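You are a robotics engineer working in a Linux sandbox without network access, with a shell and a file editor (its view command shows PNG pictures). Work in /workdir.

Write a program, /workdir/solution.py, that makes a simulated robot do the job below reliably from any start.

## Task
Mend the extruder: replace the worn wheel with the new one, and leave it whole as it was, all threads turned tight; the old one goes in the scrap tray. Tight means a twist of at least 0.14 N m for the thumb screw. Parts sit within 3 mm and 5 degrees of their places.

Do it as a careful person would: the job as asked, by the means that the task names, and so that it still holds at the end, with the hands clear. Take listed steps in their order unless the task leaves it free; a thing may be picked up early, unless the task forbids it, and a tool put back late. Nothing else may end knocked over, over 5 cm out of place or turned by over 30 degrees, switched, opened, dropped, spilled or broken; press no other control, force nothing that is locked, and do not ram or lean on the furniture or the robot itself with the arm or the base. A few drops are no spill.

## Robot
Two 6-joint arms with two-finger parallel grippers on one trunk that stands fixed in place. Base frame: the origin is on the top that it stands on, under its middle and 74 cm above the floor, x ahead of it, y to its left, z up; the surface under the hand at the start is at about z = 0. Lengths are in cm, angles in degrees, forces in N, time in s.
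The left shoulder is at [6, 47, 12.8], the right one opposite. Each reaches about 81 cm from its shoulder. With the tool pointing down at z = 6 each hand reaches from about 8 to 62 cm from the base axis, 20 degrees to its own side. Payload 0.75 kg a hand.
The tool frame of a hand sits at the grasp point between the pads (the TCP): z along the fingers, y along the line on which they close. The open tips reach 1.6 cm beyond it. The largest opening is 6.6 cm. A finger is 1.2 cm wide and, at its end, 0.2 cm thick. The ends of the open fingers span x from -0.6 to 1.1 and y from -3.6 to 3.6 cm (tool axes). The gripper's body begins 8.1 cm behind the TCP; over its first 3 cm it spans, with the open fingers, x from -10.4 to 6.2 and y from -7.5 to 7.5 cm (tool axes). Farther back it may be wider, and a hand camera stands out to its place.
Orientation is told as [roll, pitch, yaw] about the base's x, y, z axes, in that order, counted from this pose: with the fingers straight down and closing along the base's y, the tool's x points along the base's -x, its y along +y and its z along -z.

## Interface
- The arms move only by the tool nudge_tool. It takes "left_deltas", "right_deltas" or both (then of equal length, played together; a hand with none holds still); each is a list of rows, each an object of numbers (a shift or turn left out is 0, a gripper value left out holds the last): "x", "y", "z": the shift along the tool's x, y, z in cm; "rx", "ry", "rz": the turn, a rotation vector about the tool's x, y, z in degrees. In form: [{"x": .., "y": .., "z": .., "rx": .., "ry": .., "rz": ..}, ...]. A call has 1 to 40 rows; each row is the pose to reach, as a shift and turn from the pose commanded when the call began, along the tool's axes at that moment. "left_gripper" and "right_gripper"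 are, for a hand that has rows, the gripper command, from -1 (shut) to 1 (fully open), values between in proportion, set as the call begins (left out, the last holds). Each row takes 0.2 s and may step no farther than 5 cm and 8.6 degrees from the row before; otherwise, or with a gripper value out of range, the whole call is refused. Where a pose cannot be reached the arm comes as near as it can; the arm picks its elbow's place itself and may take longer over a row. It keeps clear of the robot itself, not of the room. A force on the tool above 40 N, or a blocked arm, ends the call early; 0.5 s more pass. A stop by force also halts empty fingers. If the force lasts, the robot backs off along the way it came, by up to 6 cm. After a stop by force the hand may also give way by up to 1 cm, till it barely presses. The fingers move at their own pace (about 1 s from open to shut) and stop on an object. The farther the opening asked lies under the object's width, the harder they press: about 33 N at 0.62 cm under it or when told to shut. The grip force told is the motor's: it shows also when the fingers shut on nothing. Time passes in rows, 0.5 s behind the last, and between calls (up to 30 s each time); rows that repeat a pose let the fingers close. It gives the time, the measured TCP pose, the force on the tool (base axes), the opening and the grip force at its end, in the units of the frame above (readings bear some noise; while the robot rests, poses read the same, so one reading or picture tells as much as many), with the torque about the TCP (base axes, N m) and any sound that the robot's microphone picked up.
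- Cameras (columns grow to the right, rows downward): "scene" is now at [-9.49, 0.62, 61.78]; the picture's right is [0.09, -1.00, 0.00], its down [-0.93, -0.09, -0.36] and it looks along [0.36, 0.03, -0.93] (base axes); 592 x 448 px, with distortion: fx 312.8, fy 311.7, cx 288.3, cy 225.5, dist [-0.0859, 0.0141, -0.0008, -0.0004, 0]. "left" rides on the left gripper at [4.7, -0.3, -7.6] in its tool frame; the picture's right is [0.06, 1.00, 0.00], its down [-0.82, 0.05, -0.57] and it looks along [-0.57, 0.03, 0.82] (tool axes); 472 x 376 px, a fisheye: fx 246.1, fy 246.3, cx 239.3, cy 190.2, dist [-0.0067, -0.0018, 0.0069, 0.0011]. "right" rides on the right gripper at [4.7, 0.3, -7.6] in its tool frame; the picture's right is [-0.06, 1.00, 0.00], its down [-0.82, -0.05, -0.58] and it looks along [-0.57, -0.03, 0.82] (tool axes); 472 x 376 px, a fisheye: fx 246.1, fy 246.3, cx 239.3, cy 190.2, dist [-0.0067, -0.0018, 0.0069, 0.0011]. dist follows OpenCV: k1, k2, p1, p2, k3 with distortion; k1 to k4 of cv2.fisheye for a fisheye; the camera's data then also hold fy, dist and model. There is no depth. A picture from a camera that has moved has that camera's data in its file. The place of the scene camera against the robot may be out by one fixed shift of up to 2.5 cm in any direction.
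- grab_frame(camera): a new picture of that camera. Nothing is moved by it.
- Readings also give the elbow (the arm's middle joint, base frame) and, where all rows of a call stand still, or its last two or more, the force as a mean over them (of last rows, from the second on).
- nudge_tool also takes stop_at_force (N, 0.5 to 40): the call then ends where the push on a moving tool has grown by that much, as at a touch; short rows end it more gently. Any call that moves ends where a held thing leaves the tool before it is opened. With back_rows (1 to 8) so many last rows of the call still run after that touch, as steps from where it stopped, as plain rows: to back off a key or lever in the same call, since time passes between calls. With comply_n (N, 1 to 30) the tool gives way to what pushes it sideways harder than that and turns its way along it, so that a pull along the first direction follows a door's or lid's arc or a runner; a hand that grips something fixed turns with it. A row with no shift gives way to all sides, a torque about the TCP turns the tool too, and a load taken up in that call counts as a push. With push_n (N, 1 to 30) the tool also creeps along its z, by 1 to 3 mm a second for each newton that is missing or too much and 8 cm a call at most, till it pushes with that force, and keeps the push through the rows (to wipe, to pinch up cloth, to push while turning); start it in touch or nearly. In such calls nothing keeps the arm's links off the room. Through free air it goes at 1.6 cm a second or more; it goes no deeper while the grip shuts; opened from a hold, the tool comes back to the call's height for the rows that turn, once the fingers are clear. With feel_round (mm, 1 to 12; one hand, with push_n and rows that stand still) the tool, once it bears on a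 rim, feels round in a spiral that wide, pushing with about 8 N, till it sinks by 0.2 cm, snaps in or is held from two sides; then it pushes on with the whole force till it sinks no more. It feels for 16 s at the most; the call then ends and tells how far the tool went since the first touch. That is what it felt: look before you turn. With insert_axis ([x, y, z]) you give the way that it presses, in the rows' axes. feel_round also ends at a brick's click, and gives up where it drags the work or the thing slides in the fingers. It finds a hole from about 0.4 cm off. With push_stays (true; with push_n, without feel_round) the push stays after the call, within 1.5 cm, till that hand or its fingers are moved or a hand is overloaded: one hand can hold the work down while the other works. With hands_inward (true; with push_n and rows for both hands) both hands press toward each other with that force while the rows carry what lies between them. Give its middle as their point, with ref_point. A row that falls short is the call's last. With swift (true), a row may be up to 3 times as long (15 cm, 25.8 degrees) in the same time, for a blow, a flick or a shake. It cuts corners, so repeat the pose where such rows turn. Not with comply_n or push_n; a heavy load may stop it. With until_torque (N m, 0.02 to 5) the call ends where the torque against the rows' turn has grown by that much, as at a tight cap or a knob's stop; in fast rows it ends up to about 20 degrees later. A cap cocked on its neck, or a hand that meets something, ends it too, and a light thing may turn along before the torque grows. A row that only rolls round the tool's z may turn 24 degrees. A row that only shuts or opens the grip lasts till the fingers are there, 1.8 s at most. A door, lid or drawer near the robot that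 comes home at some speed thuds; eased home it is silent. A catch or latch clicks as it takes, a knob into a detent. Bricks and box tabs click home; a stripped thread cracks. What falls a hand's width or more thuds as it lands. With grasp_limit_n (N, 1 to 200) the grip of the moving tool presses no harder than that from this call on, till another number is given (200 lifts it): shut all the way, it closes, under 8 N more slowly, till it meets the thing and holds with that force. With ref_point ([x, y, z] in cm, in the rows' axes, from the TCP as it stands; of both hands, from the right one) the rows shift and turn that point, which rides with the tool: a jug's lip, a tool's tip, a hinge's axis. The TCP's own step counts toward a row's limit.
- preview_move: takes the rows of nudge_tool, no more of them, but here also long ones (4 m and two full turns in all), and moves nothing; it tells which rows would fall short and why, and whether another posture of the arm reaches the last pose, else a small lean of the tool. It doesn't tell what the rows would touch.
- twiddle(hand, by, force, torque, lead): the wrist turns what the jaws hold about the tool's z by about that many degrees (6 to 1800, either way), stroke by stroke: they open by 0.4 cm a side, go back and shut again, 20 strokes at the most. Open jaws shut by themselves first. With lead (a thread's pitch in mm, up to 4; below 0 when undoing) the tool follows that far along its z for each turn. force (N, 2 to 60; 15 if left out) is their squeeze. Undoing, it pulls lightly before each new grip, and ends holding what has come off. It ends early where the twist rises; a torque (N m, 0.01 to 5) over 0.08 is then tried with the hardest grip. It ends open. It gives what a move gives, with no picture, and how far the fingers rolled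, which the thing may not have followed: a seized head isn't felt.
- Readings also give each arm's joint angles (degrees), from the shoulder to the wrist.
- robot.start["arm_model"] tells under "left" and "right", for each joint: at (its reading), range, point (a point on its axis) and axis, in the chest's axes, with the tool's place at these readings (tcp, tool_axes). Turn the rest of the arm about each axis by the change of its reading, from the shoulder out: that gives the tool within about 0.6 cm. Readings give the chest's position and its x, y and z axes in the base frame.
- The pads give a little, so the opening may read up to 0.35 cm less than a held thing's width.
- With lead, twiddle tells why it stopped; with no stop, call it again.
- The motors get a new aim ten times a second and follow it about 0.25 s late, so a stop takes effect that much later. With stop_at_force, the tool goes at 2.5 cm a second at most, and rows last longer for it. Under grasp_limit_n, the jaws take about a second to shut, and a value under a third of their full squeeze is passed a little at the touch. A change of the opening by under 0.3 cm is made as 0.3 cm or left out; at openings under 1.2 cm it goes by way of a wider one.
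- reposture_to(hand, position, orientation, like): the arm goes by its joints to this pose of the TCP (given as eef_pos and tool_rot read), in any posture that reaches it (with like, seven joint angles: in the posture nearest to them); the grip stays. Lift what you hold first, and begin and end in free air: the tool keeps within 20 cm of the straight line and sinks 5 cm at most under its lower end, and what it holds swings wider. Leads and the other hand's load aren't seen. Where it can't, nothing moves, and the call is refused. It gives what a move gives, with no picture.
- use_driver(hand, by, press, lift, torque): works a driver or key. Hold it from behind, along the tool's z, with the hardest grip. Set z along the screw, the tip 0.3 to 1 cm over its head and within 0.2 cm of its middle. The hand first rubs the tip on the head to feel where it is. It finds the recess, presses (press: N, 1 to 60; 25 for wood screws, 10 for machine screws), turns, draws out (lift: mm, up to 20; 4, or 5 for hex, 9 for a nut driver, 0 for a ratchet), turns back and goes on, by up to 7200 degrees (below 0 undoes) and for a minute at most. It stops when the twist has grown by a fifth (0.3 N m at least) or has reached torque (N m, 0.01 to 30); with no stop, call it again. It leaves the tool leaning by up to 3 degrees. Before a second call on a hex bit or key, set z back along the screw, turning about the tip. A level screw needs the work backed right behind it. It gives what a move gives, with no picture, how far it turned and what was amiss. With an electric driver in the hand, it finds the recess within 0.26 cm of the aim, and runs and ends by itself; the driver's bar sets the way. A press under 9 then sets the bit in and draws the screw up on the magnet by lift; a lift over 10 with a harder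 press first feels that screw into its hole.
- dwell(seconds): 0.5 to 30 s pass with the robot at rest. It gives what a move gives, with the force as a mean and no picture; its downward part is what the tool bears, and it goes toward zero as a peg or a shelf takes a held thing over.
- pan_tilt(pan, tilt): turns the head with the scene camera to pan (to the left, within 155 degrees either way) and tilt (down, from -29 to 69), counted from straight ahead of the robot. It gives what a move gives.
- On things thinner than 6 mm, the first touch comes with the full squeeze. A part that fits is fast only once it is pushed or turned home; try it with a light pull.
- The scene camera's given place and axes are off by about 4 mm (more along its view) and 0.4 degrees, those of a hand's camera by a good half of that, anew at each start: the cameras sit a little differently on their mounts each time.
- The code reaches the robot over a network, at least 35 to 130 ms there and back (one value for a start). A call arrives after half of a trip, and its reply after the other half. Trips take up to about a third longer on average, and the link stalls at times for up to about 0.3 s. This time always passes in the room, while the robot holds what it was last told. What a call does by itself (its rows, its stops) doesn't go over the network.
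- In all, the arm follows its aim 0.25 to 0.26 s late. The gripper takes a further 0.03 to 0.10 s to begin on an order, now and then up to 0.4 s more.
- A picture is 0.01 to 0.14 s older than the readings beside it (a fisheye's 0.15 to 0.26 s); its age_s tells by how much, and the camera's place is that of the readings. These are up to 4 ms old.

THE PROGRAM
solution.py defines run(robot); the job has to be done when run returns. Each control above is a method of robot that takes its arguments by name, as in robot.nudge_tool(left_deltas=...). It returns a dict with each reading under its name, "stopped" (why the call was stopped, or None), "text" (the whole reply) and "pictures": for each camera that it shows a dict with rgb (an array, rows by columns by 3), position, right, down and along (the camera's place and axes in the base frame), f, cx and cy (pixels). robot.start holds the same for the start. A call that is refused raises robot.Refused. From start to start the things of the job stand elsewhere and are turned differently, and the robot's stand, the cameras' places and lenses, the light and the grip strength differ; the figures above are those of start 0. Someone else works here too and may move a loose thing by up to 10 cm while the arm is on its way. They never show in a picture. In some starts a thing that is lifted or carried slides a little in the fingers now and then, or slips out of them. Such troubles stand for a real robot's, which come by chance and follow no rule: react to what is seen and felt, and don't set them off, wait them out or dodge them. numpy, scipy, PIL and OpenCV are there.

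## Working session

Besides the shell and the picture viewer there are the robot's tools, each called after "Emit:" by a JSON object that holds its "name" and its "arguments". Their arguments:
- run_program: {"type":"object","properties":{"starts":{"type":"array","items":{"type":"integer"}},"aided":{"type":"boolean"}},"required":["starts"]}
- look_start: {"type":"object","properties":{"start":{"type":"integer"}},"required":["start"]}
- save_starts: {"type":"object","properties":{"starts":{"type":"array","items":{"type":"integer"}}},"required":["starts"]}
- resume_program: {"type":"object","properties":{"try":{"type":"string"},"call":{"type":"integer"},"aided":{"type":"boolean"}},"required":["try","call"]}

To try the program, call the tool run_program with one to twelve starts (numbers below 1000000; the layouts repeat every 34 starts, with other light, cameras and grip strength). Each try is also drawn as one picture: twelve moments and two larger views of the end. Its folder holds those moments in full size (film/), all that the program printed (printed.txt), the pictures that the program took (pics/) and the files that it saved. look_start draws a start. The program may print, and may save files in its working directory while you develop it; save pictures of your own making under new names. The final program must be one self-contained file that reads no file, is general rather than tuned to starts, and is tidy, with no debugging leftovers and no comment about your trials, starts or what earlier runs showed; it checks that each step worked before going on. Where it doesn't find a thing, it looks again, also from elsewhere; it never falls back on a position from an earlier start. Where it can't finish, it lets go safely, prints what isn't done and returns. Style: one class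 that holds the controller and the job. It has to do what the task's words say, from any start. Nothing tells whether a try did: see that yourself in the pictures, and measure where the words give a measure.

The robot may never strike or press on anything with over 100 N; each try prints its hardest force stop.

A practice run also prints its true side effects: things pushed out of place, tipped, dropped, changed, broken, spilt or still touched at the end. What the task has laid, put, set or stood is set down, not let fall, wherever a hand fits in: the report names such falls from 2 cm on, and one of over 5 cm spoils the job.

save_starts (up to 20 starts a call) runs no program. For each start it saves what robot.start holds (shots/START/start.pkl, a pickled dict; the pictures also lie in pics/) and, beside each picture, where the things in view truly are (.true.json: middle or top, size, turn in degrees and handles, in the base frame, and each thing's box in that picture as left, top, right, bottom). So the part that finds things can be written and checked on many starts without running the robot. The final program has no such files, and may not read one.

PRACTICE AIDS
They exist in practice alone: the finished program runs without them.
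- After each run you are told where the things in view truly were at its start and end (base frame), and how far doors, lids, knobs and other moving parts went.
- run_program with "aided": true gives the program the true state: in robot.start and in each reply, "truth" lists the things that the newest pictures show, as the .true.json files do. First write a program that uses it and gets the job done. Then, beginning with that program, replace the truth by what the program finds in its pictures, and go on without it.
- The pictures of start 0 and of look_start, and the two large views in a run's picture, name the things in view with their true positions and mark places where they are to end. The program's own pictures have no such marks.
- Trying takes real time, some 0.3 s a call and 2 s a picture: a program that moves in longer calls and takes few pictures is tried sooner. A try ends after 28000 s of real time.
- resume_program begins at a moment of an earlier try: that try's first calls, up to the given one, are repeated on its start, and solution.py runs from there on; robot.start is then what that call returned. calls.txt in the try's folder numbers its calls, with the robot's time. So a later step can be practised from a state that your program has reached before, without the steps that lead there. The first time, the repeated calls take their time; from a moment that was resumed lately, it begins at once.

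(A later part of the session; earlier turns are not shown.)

View /tmp/m.png

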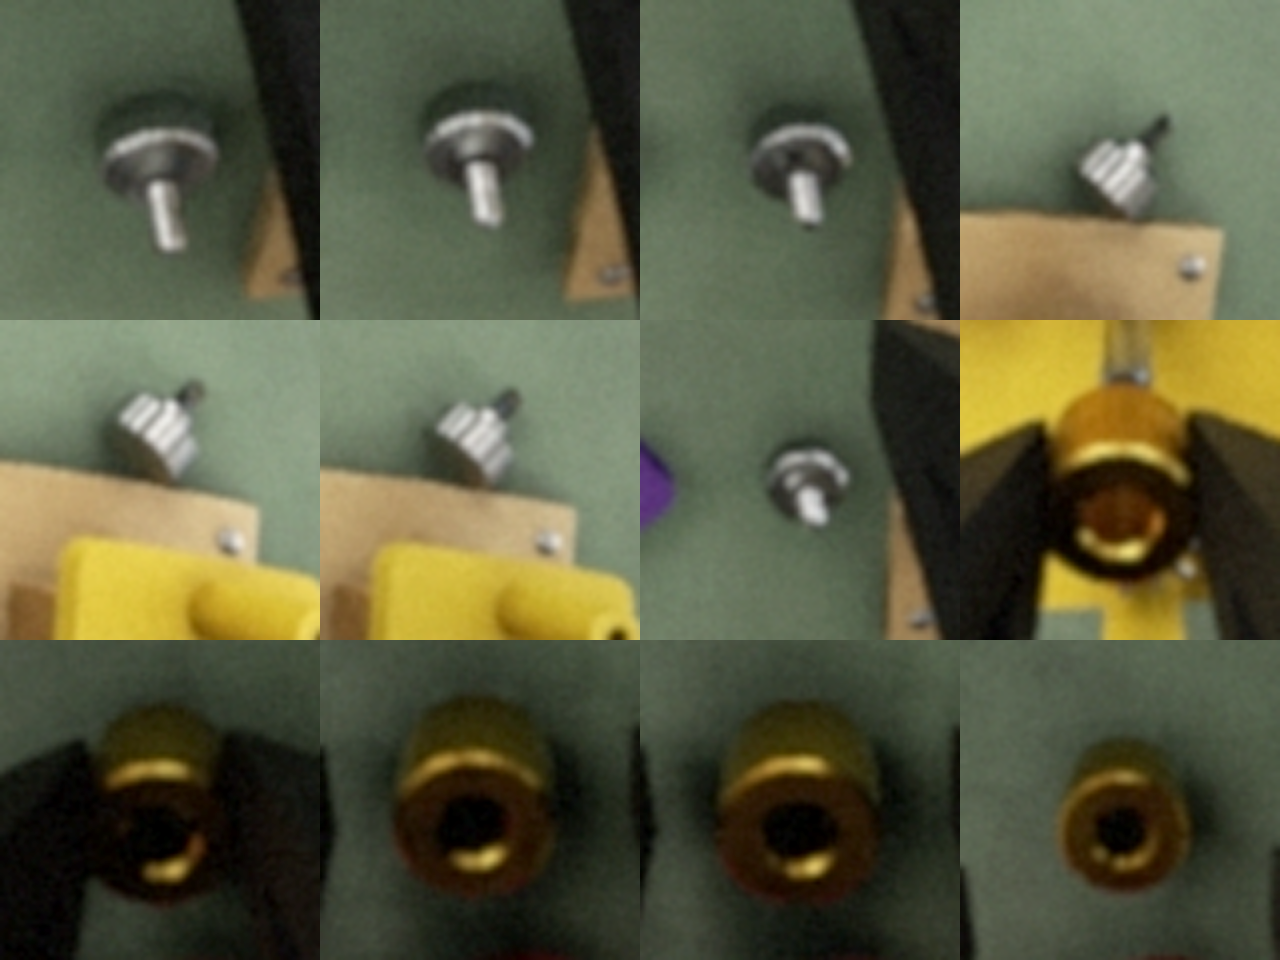

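```bash
cd /workdir && ls dev && cat dev/part_vision.py dev/part_find.py
```

```text
__pycache__
ba.py
base.py
build.py
ctl.py
dbg.py
devkit.py
draw.py
io_.py
kin.py
mont.py
part_arm.py
part_find.py
part_job.py
part_vision.py
plot.py
safe_029.py
showlog.py
snap
t1.py
t10.py
t11.py
t12.py
t13.py
t2.py
t3.py
t4.py
t5.py
t6.py
t7.py
t8.py
t9.py
usewrap.sh
vis.py
wrap.py
"""Mends the extruder: the worn wheel goes to the scrap tray and the new one onto the shaft.

Lengths are in cm and angles in degrees. Poses are 4 x 4 matrices. The joint readings are some
degrees off the truth, so the hand's pose is taken from the extruder's outline in its camera.
"""
from types import SimpleNamespace

import cv2
import numpy as np
from scipy.optimize import lsq_linear
from scipy.spatial.transform import Rotation

# ---------------------------------------------------------------- poses

DOWN = np.diag([-1.0, 1.0, -1.0, 1.0])


def pose(position=(0, 0, 0), turn=(0, 0, 0)):
    """A pose from a position and a rotation vector."""
    out = np.eye(4)
    out[:3, :3] = Rotation.from_rotvec(turn, degrees=True).as_matrix()
    out[:3, 3] = position
    return out


def level(position, yaw=0.0):
    return pose(position, (0, 0, yaw))


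def inv(frame):
    return np.linalg.inv(frame)


def carry(frame, points):
    return np.asarray(points, float) @ frame[:3, :3].T + frame[:3, 3]


def turn_of(frame):
    return Rotation.from_matrix(frame[:3, :3]).as_rotvec(degrees=True)


def yaw_of(frame):
    return np.degrees(np.arctan2(-frame[0, 1], frame[1, 1]))


def wrap(angle, period=360.0):
    return (angle + period / 2) % period - period / 2


def gap(goal, frame):
    """Shift and turn, in the base's axes, that take a frame to the goal."""
    return np.r_[goal[:3, 3] - frame[:3, 3], turn_of(goal @ inv(frame))]


def moved(frame, change):
    """The frame shifted and turned about its own origin, in the base's axes."""
    out = pose(turn=change[3:]) @ frame
    out[:3, 3] = frame[:3, 3] + change[:3]
    return out


def raised(frame, height):
    return pose((0, 0, height)) @ frame


# ---------------------------------------------------------------- shapes

def prism(x, y, half_x, half_y, radius, foot, top, stuff=None):
    """An upright solid with rounded corners. Its outline is looked for if it has a stuff."""
    return SimpleNamespace(x=x, y=y, half_x=half_x, half_y=half_y, radius=radius,
                           foot=foot, top=top, stuff=stuff, edges=None)


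def rod(x, y, radius, foot, top, stuff=None):
    return prism(x, y, radius, radius, radius, foot, top, stuff)


def hole(x, y, radius, height):
    return rod(x, y, radius, height, height, "dark")


def finger_corners(width, reach):
    """The outline of a finger's end in the tool frame: outer back, tip, tip, inner back."""
    front, rear = np.array([0.935, width / 2, 1.57]), np.array([-0.11, width / 2, 1.57])
    return np.array([front + reach * np.array([0.148, 0.63, -1]), front,
                     rear, rear + reach * np.array([-0.371, 0.107, -1])])


def finger_model(width):
    lines = []
    for mirror in ((1, 1, 1), (1, -1, 1)):
        corners = finger_corners(width, 1.5) * mirror
        for a, b, outward in zip(corners, corners[1:], np.array([(1, 0, 1), (0, -1, 0), (0, -1, 0)]) * mirror):
            points = a + (b - a) * np.linspace(0.15, 0.85, 9)[:, None]
            lines.append((points, np.tile(b - a, (9, 1)), np.tile(outward, (9, 1))))
    return [SimpleNamespace(edges=[np.vstack(c) for c in zip(*lines)], stuff="dark", foot=0, top=0)]


def footprint(solid, step=0.2):
    """Points round a solid's ground plan, and their normals."""
    points, normals = [], []
    inner = np.array([solid.half_x, solid.half_y]) - solid.radius
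    for k, (corner, side) in enumerate(zip(((1, 1), (-1, 1), (-1, -1), (1, -1)),
                                           np.array([(0, 1), (-1, 0), (0, -1), (1, 0)]))):
        n = max(4, int(solid.radius * np.pi / 2 / step))
        angle = (k + (np.arange(n) + 0.5) / n) * np.pi / 2
        arc = np.c_[np.cos(angle), np.sin(angle)]
        length = 2 * inner[k % 2]
        n = int(length / step)
        along = (np.arange(n)[:, None] + 0.5) / max(n, 1) * length * (-side[1], side[0])
        points += [corner * inner + solid.radius * arc, corner * inner + solid.radius * side + along]
        normals += [arc, np.tile(side, (n, 1))]
    return np.vstack(points) + (solid.x, solid.y), np.vstack(normals)


def contour(solid, eye):
    """Points on a solid's outline as seen from the eye, with tangents and outward directions."""
    if solid.edges:
        return solid.edges
    xy, normal = footprint(solid)
    facing = ((eye[:2] - xy) * normal).sum(1) > 0
    normal, up = np.c_[normal, np.zeros(len(xy))], np.array([0, 0, 1.0])
    return (np.c_[xy, np.where(facing, solid.foot, solid.top)], np.cross(up, normal),
            np.where(facing[:, None], normal - up, normal + up))


def plan_distance(solid, x, y):
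    """How far points lie outside a solid's ground plan."""
    dx = np.abs(x - solid.x) - solid.half_x + solid.radius
    dy = np.abs(y - solid.y) - solid.half_y + solid.radius
    return np.hypot(np.maximum(dx, 0), np.maximum(dy, 0)) - solid.radius


def hidden(points, eye, solids, margin=0.05):
    """Which points have one of the solids between them and the eye."""
    out = np.zeros(len(points), bool)
    ray = eye - points
    rise = np.where(np.abs(ray[:, 2]) < 1e-6, 1e-6, ray[:, 2])
    for solid in solids:
        if solid.top > solid.foot:
            a, b = (solid.foot - points[:, 2]) / rise, (solid.top - points[:, 2]) / rise
            near, far = np.maximum(np.minimum(a, b), 0.006), np.minimum(np.maximum(a, b), 1)
            t = near[:, None] + (far - near)[:, None] * np.linspace(0, 1, 9)
            distance = plan_distance(solid, points[:, :1] + ray[:, :1] * t, points[:, 1:2] + ray[:, 1:2] * t)
            out |= (far > near) & (distance.min(1) < margin)
    return out


# ---------------------------------------------------------------- pictures

def ramp(value, low, high):
    return np.clip((value - low) / (high - low), 0, 1)


def develop(picture):
    """A picture's camera pose, its colours balanced on the green top, and a map for each stuff."""
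    camera = pose(picture["position"])
    axes = np.c_[picture["right"], picture["down"], picture["along"]]
    camera[:3, :3] = Rotation.from_matrix(axes).as_matrix()
    rgb = np.asarray(picture["rgb"], np.float32)
    r, g, b = cv2.split(cv2.blur(rgb, (5, 5)))
    green = (g > 1.04 * np.maximum(r, b)) & (g < 1.6 * np.minimum(r, b)) & (g > 60)
    if green.sum() > 500:
        rgb = rgb * np.float32([118, 140, 113] / np.array([np.median(c[green]) for c in (r, g, b)]))
    r, g, b = cv2.split(cv2.GaussianBlur(rgb, (0, 0), 0.6) + 6)
    u, v, light = np.log(r / g), np.log(b / g), np.maximum(np.maximum(r, g), b)
    lit = ramp(light, 35, 50)
    maps = dict(
        green=ramp(-u, 0.05, 0.11) * ramp(-v, 0.06, 0.13) * ramp(v, -0.5, -0.4) * lit,
        yellow=ramp(-v, 0.45, 0.7) * ramp(-u, -0.45, -0.32) * ramp(u, -0.1, 0.0) * lit,
        wood=ramp(u, -0.03, 0.08) * ramp(-u, -0.55, -0.42) * ramp(v, -0.8, -0.55) * ramp(-v, 0.05, 0.15) * lit,
        purple=ramp(v, 0.12, 0.35) * ramp(u, -0.02, 0.1) * ramp(v - u, -0.05, 0.05) * ramp(light, 28, 42),
        red=ramp(u, 0.45, 0.8) * ramp(u - v, 0.3, 0.5) * ramp(v, -0.6, -0.4) * lit,
        brass=ramp(-v, 0.35, 0.6) * ramp(-u - v, -0.1, 0.1) * ramp(light, 25, 40),
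        white=ramp(-np.hypot(u, v), -0.22, -0.1) * ramp(light, 110, 160),
        dull=ramp(-light, -95, -65) * ramp(u, -0.1, -0.03),
        dark=-np.log(r + g + b) / 0.7)
    return SimpleNamespace(lens=picture, camera=camera, rgb=rgb, blind=np.zeros(rgb.shape[:2], np.float32),
                           maps={name: np.float32(image) for name, image in maps.items()})


def project(view, points):
    """Pixels of points that are given in the camera's frame."""
    lens, k = view.lens, view.lens["dist"]
    x, y, z = np.atleast_2d(points).T
    if lens["model"] == "fisheye":
        r = np.hypot(x, y) + 1e-9
        a = np.arctan2(r, z)
        scale = a * (1 + k[0] * a**2 + k[1] * a**4 + k[2] * a**6 + k[3] * a**8) / r
        x, y = x * scale, y * scale
    else:
        x, y = x / np.maximum(z, 1e-3), y / np.maximum(z, 1e-3)
        s = np.minimum(x * x + y * y, 2.5)
        scale = 1 + k[0] * s + k[1] * s**2 + k[4] * s**3
        x, y = (x * scale + 2 * k[2] * x * y + k[3] * (s + 2 * x * x),
                y * scale + 2 * k[3] * x * y + k[2] * (s + 2 * y * y))
    return np.c_[lens["f"] * x + lens["cx"], lens["fy"] * y + lens["cy"]]


def sample(image, pixels, outside=0):
    pixels = np.asarray(pixels, np.float32)
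    return cv2.remap(image, pixels[..., 0], pixels[..., 1], cv2.INTER_LINEAR, borderValue=outside)


def mask_fingers(view, mount, width):
    """Marks the part of a hand camera's picture that the fingers fill."""
    height, breadth = view.blind.shape
    for mirror in ((1, 1, 1), (1, -1, 1)):
        corners = finger_corners(width - 0.1, 5.5) * mirror
        outline = project(view, carry(inv(mount), corners))
        border = 0 if outline[0, 0] < outline[1, 0] else breadth
        polygon = np.vstack([(border, outline[0, 1] - 4), outline, (outline[3, 0], height), (border, height)])
        cv2.fillPoly(view.blind, [np.int32(polygon.round())], 1)
    view.blind = cv2.dilate(view.blind, np.ones((5, 5)))


def silhouette(view, model, frame, others=()):
    """The visible outline of a model at a pose in the camera's frame."""
    eye = inv(frame)[:3, 3]
    rows = []
    for solid in model:
        if solid.stuff:
            points, tangent, outward = contour(solid, eye)
            keep = ~hidden(points, eye, [other for other in model if other is not solid])
            for other, place in others:
                change = inv(place) @ frame
                keep &= ~hidden(carry(change, points), carry(change, eye), other, 0.12)
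            rows.append((points[keep], tangent[keep], outward[keep], np.full(keep.sum(), solid.stuff)))
    points, tangent, outward, stuffs = (np.concatenate(column) for column in zip(*rows))
    pixel = project(view, carry(frame, points))
    along = project(view, carry(frame, points + 0.01 * tangent)) - pixel
    away = project(view, carry(frame, points + 0.01 * outward)) - pixel
    normal = np.c_[along[:, 1], -along[:, 0]] / (np.linalg.norm(along, axis=1)[:, None] + 1e-9)
    normal *= np.sign((away * normal).sum(1))[:, None]
    keep = (pixel > 4).all(1) & (pixel < np.array(view.blind.shape[::-1]) - 5).all(1)
    keep[keep] = view.blind[tuple(pixel[keep].astype(int).T[::-1])] == 0
    return points[keep], pixel[keep], normal[keep], stuffs[keep]


def find_edges(view, pixel, normal, stuffs, reach):
    """How far along each normal the stuff ends, and whether that edge is clear."""
    steps = np.arange(-reach - 3.5, reach + 3.6, 0.5)
    line = pixel[:, None] + normal[:, None] * steps[:, None]
    inside = np.zeros(line.shape[:2], np.float32)
    for name in set(stuffs):
        inside[stuffs == name] = sample(view.maps[name], line[stuffs == name])
    drop = cv2.filter2D(inside, -1, np.float32([[1] * 5 + [0] * 3 + [-1] * 5]) / 5)
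    slope = np.linalg.norm(np.gradient(sample(view.rgb, line), axis=1), axis=2)
    score = drop * (1 + 0.3 * np.minimum(slope / 15, 1)) * (1 - 0.3 * (steps / (reach + 1)) ** 2)
    score[(np.abs(steps) > reach) | (sample(view.blind, line) > 0)] = -1
    best = score.argmax(1)
    offset, fine = steps[best], np.arange(-3, 3.1, 0.5)
    for _ in range(2):
        colour = sample(view.rgb, pixel[:, None] + normal[:, None] * (offset[:, None] + fine)[..., None])
        contrast = colour[:, :3].mean(1) - colour[:, -3:].mean(1)
        weight = np.maximum(-np.einsum("nkc,nc->nk", np.diff(colour, axis=1), contrast), 0) ** 2
        offset = offset + (weight * (fine[1:] - 0.25)).sum(1) / (weight.sum(1) + 1e-9)
    clear = (drop[np.arange(len(best)), best] > 0.45) & (score.max(1) > 0)
    return offset, clear & (np.linalg.norm(contrast, axis=1) > 14)


def best_shift(view, pixel, normal, stuffs, reach):
    """The shift in the picture that lays an outline best on its stuffs."""
    grid = np.mgrid[-reach:reach + 1:2, -reach:reach + 1:2].reshape(2, -1).T
    total = np.zeros(len(grid))
    for name in set(stuffs):
        image = cv2.GaussianBlur(view.maps[name], (0, 0), 1.5)
        at, out = grid[:, None] + pixel[stuffs == name], 3 * normal[stuffs == name]
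        total += (np.clip(sample(image, at - out) - sample(image, at + out), -1, 1)
                  * (1 - sample(view.blind, at + out, 1))).sum(1)
    return grid[total.argmax()]


def fit(view, model, frame, pivot, spread, search=0, others=()):
    """Lays a model's outline on the picture, moving it about the pivot within a prior spread.

    All poses are in the camera's frame. Gives the pose and the share and number of points that fit.
    """
    spread = np.maximum(spread, 1e-5)

    def place(x):
        return pivot @ pose(x[:3], x[3:]) @ inv(pivot) @ frame

    x = np.zeros(6)
    for reach in ([search] if search > 8 else []) + [8, 5, 3, 2, 2][0 if search else 1:]:
        points, pixel, normal, stuffs = silhouette(view, model, place(x), others)
        if len(points) < 8:
            return SimpleNamespace(frame=frame, share=0.0, count=0)
        if reach > 8:
            offset, clear = normal @ best_shift(view, pixel, normal, stuffs, reach), True
        else:
            offset, clear = find_edges(view, pixel, normal, stuffs, reach)
        slopes = 1e3 * np.stack([((project(view, carry(place(x + 1e-3 * e), points)) - pixel) * normal).sum(1)
                                 for e in np.eye(6)], 1)
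        step = np.zeros(6)
        for scale in (1.0, 0.6, 0.35, 0.25):
            miss = (offset - slopes @ step) / max(scale * reach, 0.5)
            weight = clear / (1 + miss**2) ** 2 / np.clip(reach / 2, 1, 4) ** 2
            step = np.linalg.solve(slopes.T @ (slopes * weight[:, None]) + np.diag(spread**-2),
                                   slopes.T @ (weight * offset) - x / spread**2)
        x = x + step
    close = clear & (np.abs(offset - slopes @ step) < 1)
    return SimpleNamespace(frame=place(x), share=close.mean(), count=int(close.sum()))
from part_vision import *

CELL = 0.2
GRID = np.stack(np.meshgrid(np.arange(-14, 46, CELL), np.arange(-42, 36, CELL), indexing="ij"), -1)


def from_above(view, image, height):
    """A map of a picture as it lies on a level plane of the base frame."""
    points = carry(inv(view.camera), np.insert(GRID, 2, height, axis=2).reshape(-1, 3))
    return sample(image * (1 - view.blind), project(view, points).reshape(GRID.shape))


def band_mean(plan, solid, yaw, inner, outer):
    """For each place, the mean of a plan over a band round a solid that stands there."""
    n = int((np.hypot(solid.half_x, solid.half_y) + outer) / CELL) + 1
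    x, y = np.mgrid[-n:n + 1, -n:n + 1] * CELL
    c, s = np.cos(np.radians(yaw)), np.sin(np.radians(yaw))
    distance = plan_distance(solid, c * x + s * y, c * y - s * x)
    kernel = np.float32((distance > inner) & (distance <= outer))
    return cv2.filter2D(plan, -1, kernel / kernel.sum(), borderType=cv2.BORDER_CONSTANT)


def spot(view, model, allowed=1.0):
    """Where on the green top a model's stuffs show best: its pose and a score from 0 to 1."""
    faces = [solid for solid in model if solid.stuff and solid.top > solid.foot]
    plans = [from_above(view, view.maps[s.stuff], max(s.top - 0.6, s.foot)) for s in faces]
    green = from_above(view, view.maps["green"], 0)
    best = SimpleNamespace(frame=None, score=0.0)
    for yaw in [0] if faces[0].radius == faces[0].half_y else range(-90, 90, 5):
        score = allowed * np.maximum(band_mean(green, faces[0], yaw, 0.6, 2.0), 0) ** 0.5
        for solid, plan in zip(faces, plans):
            contrast = band_mean(plan, solid, yaw, -9, 0) - 1.5 * band_mean(plan, solid, yaw, 0.5, 1.2)
            score = score * np.maximum(contrast, 0) ** (1 / len(faces))
        if score.max() > best.score:
            best = SimpleNamespace(frame=level((*GRID.reshape(-1, 2)[score.argmax()], 0), yaw), score=score.max())
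    return best
```

```bash
cd /workdir && sed -n 1,380p dev/part_job.py
```

```text
from part_find import *

# ---------------------------------------------------------------- the things and the robot

POST, TIP = 4.6, 9.2
BODY = [prism(0, 0, 4.5, 7.0, 0.05, 0, 0.7, "wood"), prism(0, 0, 2.914, 5.62, 0.6, 4.55, 5.4, "yellow"),
        prism(0, 0, 2.2, 5.2, 0.3, 0.7, 4.55), prism(0, 0, 4.3, 1.35, 0.1, 5.4, 6.6), rod(0, 0, 0.27, 5.4, 9.25),
        rod(0, POST, 0.6, 5.4, 8.7), rod(0, -POST, 0.6, 5.4, 8.7), hole(0, POST, 0.27, 8.7), hole(0, -POST, 0.27, 8.7)]
CLOSED = BODY + [prism(0, 0, 1.2, 5.6, 0.6, 8.7, 9.5, "purple"), rod(0, 0, 2.4, 7.0, 7.6),
                 rod(0, POST, 1.1, 9.5, 11.3), rod(0, -POST, 1.1, 9.5, 11.3)]
BULK = [BODY[0], prism(0, 0, 3.0, 5.7, 0.6, 0, 6.6), BODY[3], prism(0, 0, 1.2, 5.6, 0.6, 6.6, 9.5)]
WHEEL = [rod(0, 0, 0.72, 0.08, 1.52, "brass"), hole(0, 0, 0.3, 1.52)]
WORN = [rod(0, 0, 0.72, 0.08, 1.52, "dull")]
GEAR = [rod(0, 0, 2.35, 0, 0.6, "white"), rod(0, 0, 0.9, 0.6, 1.6), hole(0, 0, 0.3, 1.6)]
BRIDGE = [prism(0, 0, 1.2, 5.6, 0.6, 0, 0.8, "purple"), hole(0, 0, 0.32, 0.8),
          rod(0, POST, 1.1, 0.8, 2.6), rod(0, -POST, 1.1, 0.8, 2.6)]
TRAY = [prism(0, 0, 4.5, 6.0, 1.0, 0, 2.5, "red")]
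BLOCK = [prism(0, 0, 2.2, 4.6, 0.4, 0, 1.8, "wood")]
MAST = [rod(0, 0, 4.7, 0, 6.2), rod(0, 0, 3.2, 6.2, 12.5)] + [rod(3 - 0.37 * z, 0, 2.6, z, z + 4) for z in range(12, 52, 4)]

TRAVEL = 15.0
SCREW_GRIP = 11.35
WRIST = 160.0
WRIST_BACK, EASY_REACH = 20.0, 51.0
SLACK = np.array([(-0.2, -2.75, -1.0, -0.4, -0.5, -0.4), (0.2, 0.3, 0.4, 0.4, 0.5, 0.4)])
SURE_SLACK = np.array([(9, -2.0, -0.55, 9, -0.2, 9), (-9, -0.25, 0.1, -9, 0.2, -9)])
JOINT_STEP = np.array([0.03, 0.12, 0.06, 0.06, 0.06, 0.15])


def thing(name, model, score=0.3, **grasp):
    return SimpleNamespace(name=name, model=model, score=score, frame=None, **grasp)


def hand_points(opening):
    """Points on the fingers, their rail, the camera and the bracket opposite, in the tool frame."""
    inner = opening / 2
    slices = [(-0.1, 0.9, inner, inner + 0.2, 1.5), (-0.7, 1.2, inner, inner + 1.1, 0),
              (-1.4, 1.5, inner, inner + 2.4, -2), (-1.6, 1.6, inner, inner + 3, -4), (-1.6, 1.6, inner, inner + 3, -6),
              (-2.5, 2.5, 0, 7.5, -8.1), (-2.5, 2.5, 0, 7.5, -11), (3, 6.2, 0, 1.5, -6.5), (3, 6.2, 0, 1.5, -10),
              (-10.4, -4, 0, 2.8, -8.1), (-10.4, -4, 0, 2.8, -14)]
    return np.array([(x, side * y, z) for x0, x1, y0, y1, z in slices for side in (1, -1)
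                     for x in np.linspace(x0, x1, int((x1 - x0) / 2.5) + 2)
                     for y in np.linspace(y0, y1, int((y1 - y0) / 2.5) + 2)])


def hold(part, lean=0.0):
    """The tool's pose in the frame of a part that it grips, leaning about the line of its pads."""
    return level((0, 0, part.height), 90) @ DOWN @ pose(turn=(0, lean, 0)) @ pose((-0.3, 0, -1.1))


class Mender:
    """Drives the right arm by its camera and does the job."""

    def __init__(self, robot):
        self.robot, self.now = robot, robot.start
        self.arm = robot.start["arm_model"]["right"]
        self.shoulder = np.array(self.arm["point"][0][:2])
        self.aim = self.read()
        self.error = np.zeros(6)
        self.mount = self.extruder = self.room = None
        self.head_shift = np.zeros(3)
        self.held = self.in_hand = None
        self.bridge = thing("bridge", BRIDGE, seat=8.7, width=2.27, opening=3.8, height=0.65)
        self.gear = thing("gear", GEAR, seat=7.0, width=1.67, opening=3.2, height=1.3)
        self.worn = thing("worn wheel", WORN, seat=5.4, width=1.33, opening=2.4, height=1.1)
        self.wheel = thing("new wheel", WHEEL, seat=5.4, width=1.33, opening=2.4, height=1.1)
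        self.tray, self.block = thing("tray", TRAY, 0.5), thing("screw block", BLOCK, 0.45)
        self.things = [self.bridge, self.gear, self.worn, self.wheel, self.tray, self.block]
        self.turned_in = set()

    # ------------------------------------------------------------ readings

    def call(self, name, **arguments):
        reply = getattr(self.robot, name)(**arguments)
        if "right_eef_pos" in reply:
            self.now = reply
        return reply

    def read(self, hand="right"):
        """The tool's pose as the motors tell it."""
        frame = pose(self.now[hand + "_eef_pos"])
        frame[:3, :3] = Rotation.from_euler("xyz", self.now[hand + "_tool_rot"], degrees=True).as_matrix()
        return frame @ DOWN

    def jacobian(self):
        frame, lines = np.eye(4), []
        for at, angle, point, axis in zip(self.arm["at"], self.now["right_joint angles"],
                                          np.array(self.arm["point"]), np.array(self.arm["axis"])):
            if axis.any():
                lines.append((carry(frame, point), frame[:3, :3] @ axis))
                frame = frame @ pose(point, axis * (angle - at)) @ pose(-point)
        tcp = carry(frame, self.arm["tcp"])
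        return np.array([np.r_[np.radians(np.cross(axis, tcp - point)), axis] for point, axis in lines]).T

    def tool(self):
        """The tool's true pose: the reading, put right by the joints' errors."""
        return moved(self.read(), self.jacobian() @ self.error)

    def load(self):
        """The pose of the part in the hand."""
        return self.tool() @ self.in_hand

    def width(self):
        return self.now["right_gripper_width"]

    def wrist(self):
        return self.now["right_joint angles"][-1]

    def force(self):
        return np.array(self.now.get("right_mean force", self.now["right_contact_force"]))

    def bearing(self, frame):
        x, y = frame[:2, 3] - self.shoulder
        return np.degrees(np.arctan2(y, x))

    def strain(self, goal):
        """How far the wrist would lie beyond the arm's easy reach."""
        return max(np.linalg.norm(carry(goal, (0, 0, -WRIST_BACK))[:2] - self.shoulder) - EASY_REACH, 0) * 3

    def slack(self):
        """How far each joint's command is ahead of the joint."""
        return lsq_linear(self.jacobian(), gap(self.aim, self.read()), SLACK).x

    # ------------------------------------------------------------ moves

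    @staticmethod
    def rows(path):
        return [dict(zip(("x", "y", "z", "rx", "ry", "rz"), np.r_[p[:3, 3], turn_of(p)].tolist())) for p in path]

    def path(self, aim, pace):
        """Rows that lead straight to an aim, rolling the way that keeps the wrist within its range."""
        change = inv(self.aim) @ aim
        wrist = self.wrist() + self.bearing(aim) - self.bearing(self.aim)
        roll = wrap(wrist + yaw_of(change)) - wrist
        lean = turn_of(change @ level(0, -roll))
        n = int(max(np.linalg.norm(change[:3, 3]) / pace, np.hypot(np.linalg.norm(lean), roll) / 8)) + 1
        return [pose(change[:3, 3] * s, lean * s) @ level(0, roll * s) for s in np.arange(1, n + 1) / n]

    def play(self, path, opening=None, **options):
        """Runs rows. Gives False where a torque limit ended them; any other stop is trouble."""
        if opening is not None:
            options["right_gripper"] = float(np.clip(opening / 3.3 - 1, -1, 1))
        while path:
            head, path = path[:40], path[40:]
            stopped = self.call("nudge_tool", right_deltas=self.rows(head), **options)["stopped"]
            self.aim = self.read() if stopped else self.aim @ head[-1]
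            if stopped and "torque grew" in stopped:
                return False
            if stopped:
                raise RuntimeError(stopped)
            if self.held and not self.holds(self.held):
                raise RuntimeError(f"the {self.held.name} has left the fingers")
            path = [inv(head[-1]) @ p for p in path]
        return True

    def steer(self, aim, pace=3.0, **options):
        path = self.path(aim, pace)
        self.play(path + path[-1:], **options)

    def aim_for(self, goal):
        return moved(goal, np.r_[0, 0, 0.4, 0, 0, 0] - self.jacobian() @ self.error)

    def go(self, goal, **options):
        """A move through free air; it ends within about a centimetre of the goal."""
        self.steer(self.aim_for(goal), **options)
        self.aim = moved(self.read(), self.jacobian() @ self.slack())
        if np.linalg.norm(gap(goal, self.tool())[:3]) > 3:
            raise RuntimeError("the arm fell short")

    def step(self, goal):
        """A short move that takes up the slack of the joints that have to turn back."""
        jacobian, slack, change = self.jacobian(), self.slack(), gap(goal, self.tool())
        wanted = np.linalg.solve(jacobian, change)
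        taken = np.where(wanted > 0, np.maximum(SURE_SLACK[1] - slack, 0), np.minimum(SURE_SLACK[0] - slack, 0))
        taken[np.abs(wanted) < JOINT_STEP] = 0
        self.steer(moved(self.aim, change + jacobian @ taken), pace=1.5)

    def settle(self, goal, tolerance=0.07, tries=5):
        for _ in range(tries):
            if (np.abs(gap(goal, self.tool())) < tolerance * np.array([1, 1, 2, 10, 10, 10])).all():
                return
            self.step(goal)

    def press(self, goal_at, floor, limit=7.0):
        """Steps down the line of poses goal_at(height) to the floor. Gives False if it is held up."""
        stalls = 0
        while (before := self.tool()[2, 3] - goal_at(0)[2, 3]) > floor:
            self.step(goal_at(before - 0.3))
            stalled = self.tool()[2, 3] - goal_at(0)[2, 3] > before - 0.12
            stalls = stalls + 1 if stalled else 0
            if self.force()[2] > (limit if stalled else limit + 3) or stalls == 3:
                return self.tool()[2, 3] - goal_at(0)[2, 3] <= floor
        return True

    def roll(self, angle, sink=0.0, pace=20.0, about=0.0, **options):
        """Rolls the hand clockwise about a line along the fingers, `about` cm ahead of their middle."""
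        n, axis = int(abs(angle) / pace) + 1, pose((about, 0, 0))
        return self.play([axis @ level((0, 0, sink * s), angle * s) @ inv(axis)
                          for s in np.arange(1, n + 1) / n], **options)

    def grip(self, opening):
        self.play([np.eye(4)], opening)

    def holds(self, part):
        return abs(self.width() - part.width) < 0.35

    def rise(self, height=TRAVEL):
        if self.tool()[2, 3] < height - 1.5:
            self.go(raised(self.tool(), height - self.tool()[2, 3]))

    def over(self, goal, height=TRAVEL, **options):
        """Goes over a pose. The hand turns over the extruder, where it has room on all sides."""
        goal = raised(goal, height - goal[2, 3])
        self.rise()
        if np.linalg.norm(gap(goal, self.tool())[3:]) > 10:
            for turned in (self.tool(), goal.copy()):
                turned[:3, 3] = carry(self.extruder, (0, 0, max(height, TRAVEL)))
                if np.linalg.norm(gap(turned, self.tool())) > 4:
                    self.go(turned)
        self.go(goal, **options)

    def park(self):
        """Takes the right hand up and out of the head camera's way."""
        self.rise(24)
        self.go(level((*self.shoulder + (14, 9), 30), 90) @ DOWN)

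    def park_left(self):
        start = self.read("left")[:3, 3]
        side = np.array(self.robot.start["arm_model"]["left"]["point"][0][:2]) + (24, 0)
        if start[1] < side[1] - 8:
            top = max(start[2], 35)
            line = np.vstack([np.linspace(start, (*start[:2], top), 7)[1:], np.linspace((*start[:2], top), (*side, top), 24)])
            self.call("nudge_tool", left_deltas=self.rows([pose(p) for p in carry(inv(self.read("left")), line)]))

    # ------------------------------------------------------------ looking

    def calibrate(self):
        """Finds the hand camera's place on the gripper from the fingers' outline."""
        mounts = []
        for opening in (6.6, 4.6, 2.6):
            self.play([np.eye(4)] * 3, opening)
            view = develop(self.call("grab_frame", camera="right")["pictures"]["right"])
            given = inv(view.camera) @ self.read()
            found = fit(view, finger_model(self.width()), given, given, (0.4, 0.4, 0.4, 0, 0, 0), 16)
            if found.share > 0.6:
                mounts.append(inv(found.frame))
        if not mounts:
            raise RuntimeError("the fingers' outline is not clear")
        self.mount = np.mean(mounts, axis=0)

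    def look(self):
        view = develop(self.call("grab_frame", camera="right")["pictures"]["right"])
        mask_fingers(view, self.mount, self.width())
        view.camera = self.tool() @ self.mount
        if self.held:
            self.held.frame = self.load()
        return view

    def look_from_head(self, pan=0.0):
        self.call("pan_tilt", pan=pan, tilt=68.0)
        self.call("dwell", seconds=0.5)
        view = develop(self.call("grab_frame", camera="scene")["pictures"]["scene"])
        view.camera = pose(self.head_shift) @ view.camera
        return view

    def solids(self, *without):
        """The shapes and poses of all that is known to stand about."""
        known = [(t.model, t.frame) for t in self.things if t.frame is not None and t not in without]
        return known + [(MAST, np.eye(4)), (BULK, self.extruder)]

    def in_sight(self, view, margin, *without):
        """The map of the places on the top that nothing known hides."""
        points = np.insert(GRID, 2, 0.5, axis=2)[::2, ::2]
        covered = sum(hidden(carry(inv(frame), points.reshape(-1, 3)), carry(inv(frame), view.camera[:3, 3]), model, margin)
                      for model, frame in self.solids(*without))
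        return cv2.resize(np.float32(covered == 0).reshape(points.shape[:2]), GRID.shape[1::-1])

    def on_shaft(self, part):
        return part.frame is not None and np.linalg.norm(carry(inv(self.extruder), part.frame[:3, 3])[:2]) < 1 \
            and part.frame[2, 3] < TIP

    def orient(self):
        """Looks at the extruder and takes the joints' errors from its outline."""
        view = self.look()
        closed = self.on_shaft(self.bridge) and self.held is not self.bridge
        others = [(t.model, inv(view.camera) @ t.frame) for t in self.things
                  if t.frame is not None and not (closed and self.on_shaft(t))]
        for search in (10, 30):
            found = fit(view, CLOSED if closed else BODY, inv(view.camera) @ self.extruder, inv(self.mount),
                        (1, 1, 1, 3, 3, 3), search, others)
            if found.share > 0.55 and found.count > 60:
                view.camera = self.extruder @ inv(found.frame)
                self.error = np.linalg.solve(self.jacobian(), gap(view.camera @ inv(self.mount), self.read()))
                return view
        raise RuntimeError("the extruder's outline is not clear")

    def refine(self, view, part, spread, search):
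        """Fits a part's outline near its known pose; the spread is along and about its own axes."""
        start = inv(view.camera) @ part.frame
        found = fit(view, part.model, start, start, spread, search)
        found.frame = view.camera @ found.frame
        return found

    def follow(self, part, search=16):
        """Looks again at a part on the top."""
        found = self.refine(self.look(), part, (0.7, 0.7, 0, 0, 0, 4 * (part is self.bridge)), search)
        if found.count < 8 or np.linalg.norm(gap(found.frame, part.frame)[:3]) > 1.5:
            raise RuntimeError(f"the {part.name} is not where it was")
        part.frame = found.frame

    def outlooks(self):
        """Views of the top from ever more places."""
        yield self.look()
        for yaw in (90, 180, 0, -80):
            self.over(level(self.extruder[:3, 3], yaw) @ DOWN, 22)
            yield self.look()
        self.park()
        yield self.look_from_head()
        for x, y, yaw in ((2, -24, 90), (20, -24, 90), (20, -8, 0), (10, 6, 90), (4, -14, 160)):
            self.over(level((x, y, 0), yaw) @ DOWN, 26)
            yield self.look()

    def sight(self, view, item):
        """Looks for a thing anywhere on the top in one view."""
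        found = spot(view, item.model, self.in_sight(view, 0.2, item) * (self.room > 0))
        if found.score > item.score:
            near = item.frame is not None and np.linalg.norm(gap(found.frame, item.frame)[:2]) < 12 and item.frame[2, 3] < 1.5
            item.frame = raised(found.frame, item.frame[2, 3] * near if near else 0)
        return found.score > item.score

    def seek(self, item):
        if not any(self.sight(view, item) for view in self.outlooks()):
            item.frame = None
            raise RuntimeError(f"the {item.name} is not to be seen")

    # ------------------------------------------------------------ planning

    def clearance(self, points, *without):
        """How far points lie from the nearest thing."""
        cells = np.clip(np.int32((points[:, :2] - GRID[0, 0]) / CELL), 0, np.array(self.room.shape) - 1)
        least = self.room[tuple(cells.T)]
        for model, frame in self.solids(*without):
            x, y, z = carry(inv(frame), points).T
            for solid in model:
                least = np.minimum(least, np.maximum(plan_distance(solid, x, y), np.maximum(z - solid.top, solid.foot - z)))
        return least

    def choose(self, goals, costs, opening, *without):
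        """The number of the cheapest tool pose that is in reach and has room on the way to it."""
        points, costs = hand_points(opening), np.array(costs, float)
        for k in np.argsort(costs)[:150]:
            goal = goals[k]
            inward = np.r_[self.extruder[:2, 3] - goal[:2, 3], 0] / 2 + (0, 0, TRAVEL - goal[2, 3])
            way = np.vstack([carry(goal, points) + shift for shift in ((0, 0, 0), (0, 0, 3), (0, 0, 7), (0, 0, 12), inward)])
            costs[k] += 20 * max(1.5 - self.clearance(way, *without).min(), -way[:, 2].min(), 0) - 1000
        for k in np.argsort(costs)[:60]:
            wrist = wrap(self.bearing(goals[k]) - yaw_of(goals[k] @ DOWN))
            if abs(wrist) < WRIST and self.in_reach(goals[k]):
                return k
        raise RuntimeError("it is out of reach")

    def in_reach(self, goal):
        above = self.path(self.aim_for(raised(goal, TRAVEL - goal[2, 3])), 6.0)[::-3][::-1]
        low = inv(self.aim) @ self.aim_for(raised(goal, -0.8))
        return "every row is in reach" in self.robot.preview_move(right_deltas=self.rows(above + [low]))["text"]

    def free_place(self, part):
        """A pose for the held part on a bare piece of the top, with room round it."""
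        outline = np.insert(footprint(part.model[0], 1.0)[0], 2, 0.3, axis=1)
        places = [level((x, y, 0), yaw_of(self.extruder) + yaw) for x in range(2, 28, 2) for y in range(-34, 6, 2)
                  for yaw in (0, 90)]
        costs = [20 * max(3.5 - self.clearance(carry(place, outline), part).min(), 0) + abs(wrap(yaw_of(place))) / 15
                 + np.linalg.norm(place[:2, 3] - self.extruder[:2, 3]) / 2 for place in places]
        return places[self.choose([place @ inv(self.in_hand) for place in places], costs, part.opening, part)]

    # ------------------------------------------------------------ handling

    def seat_of(self, part):
        return raised(self.extruder, part.seat)
```

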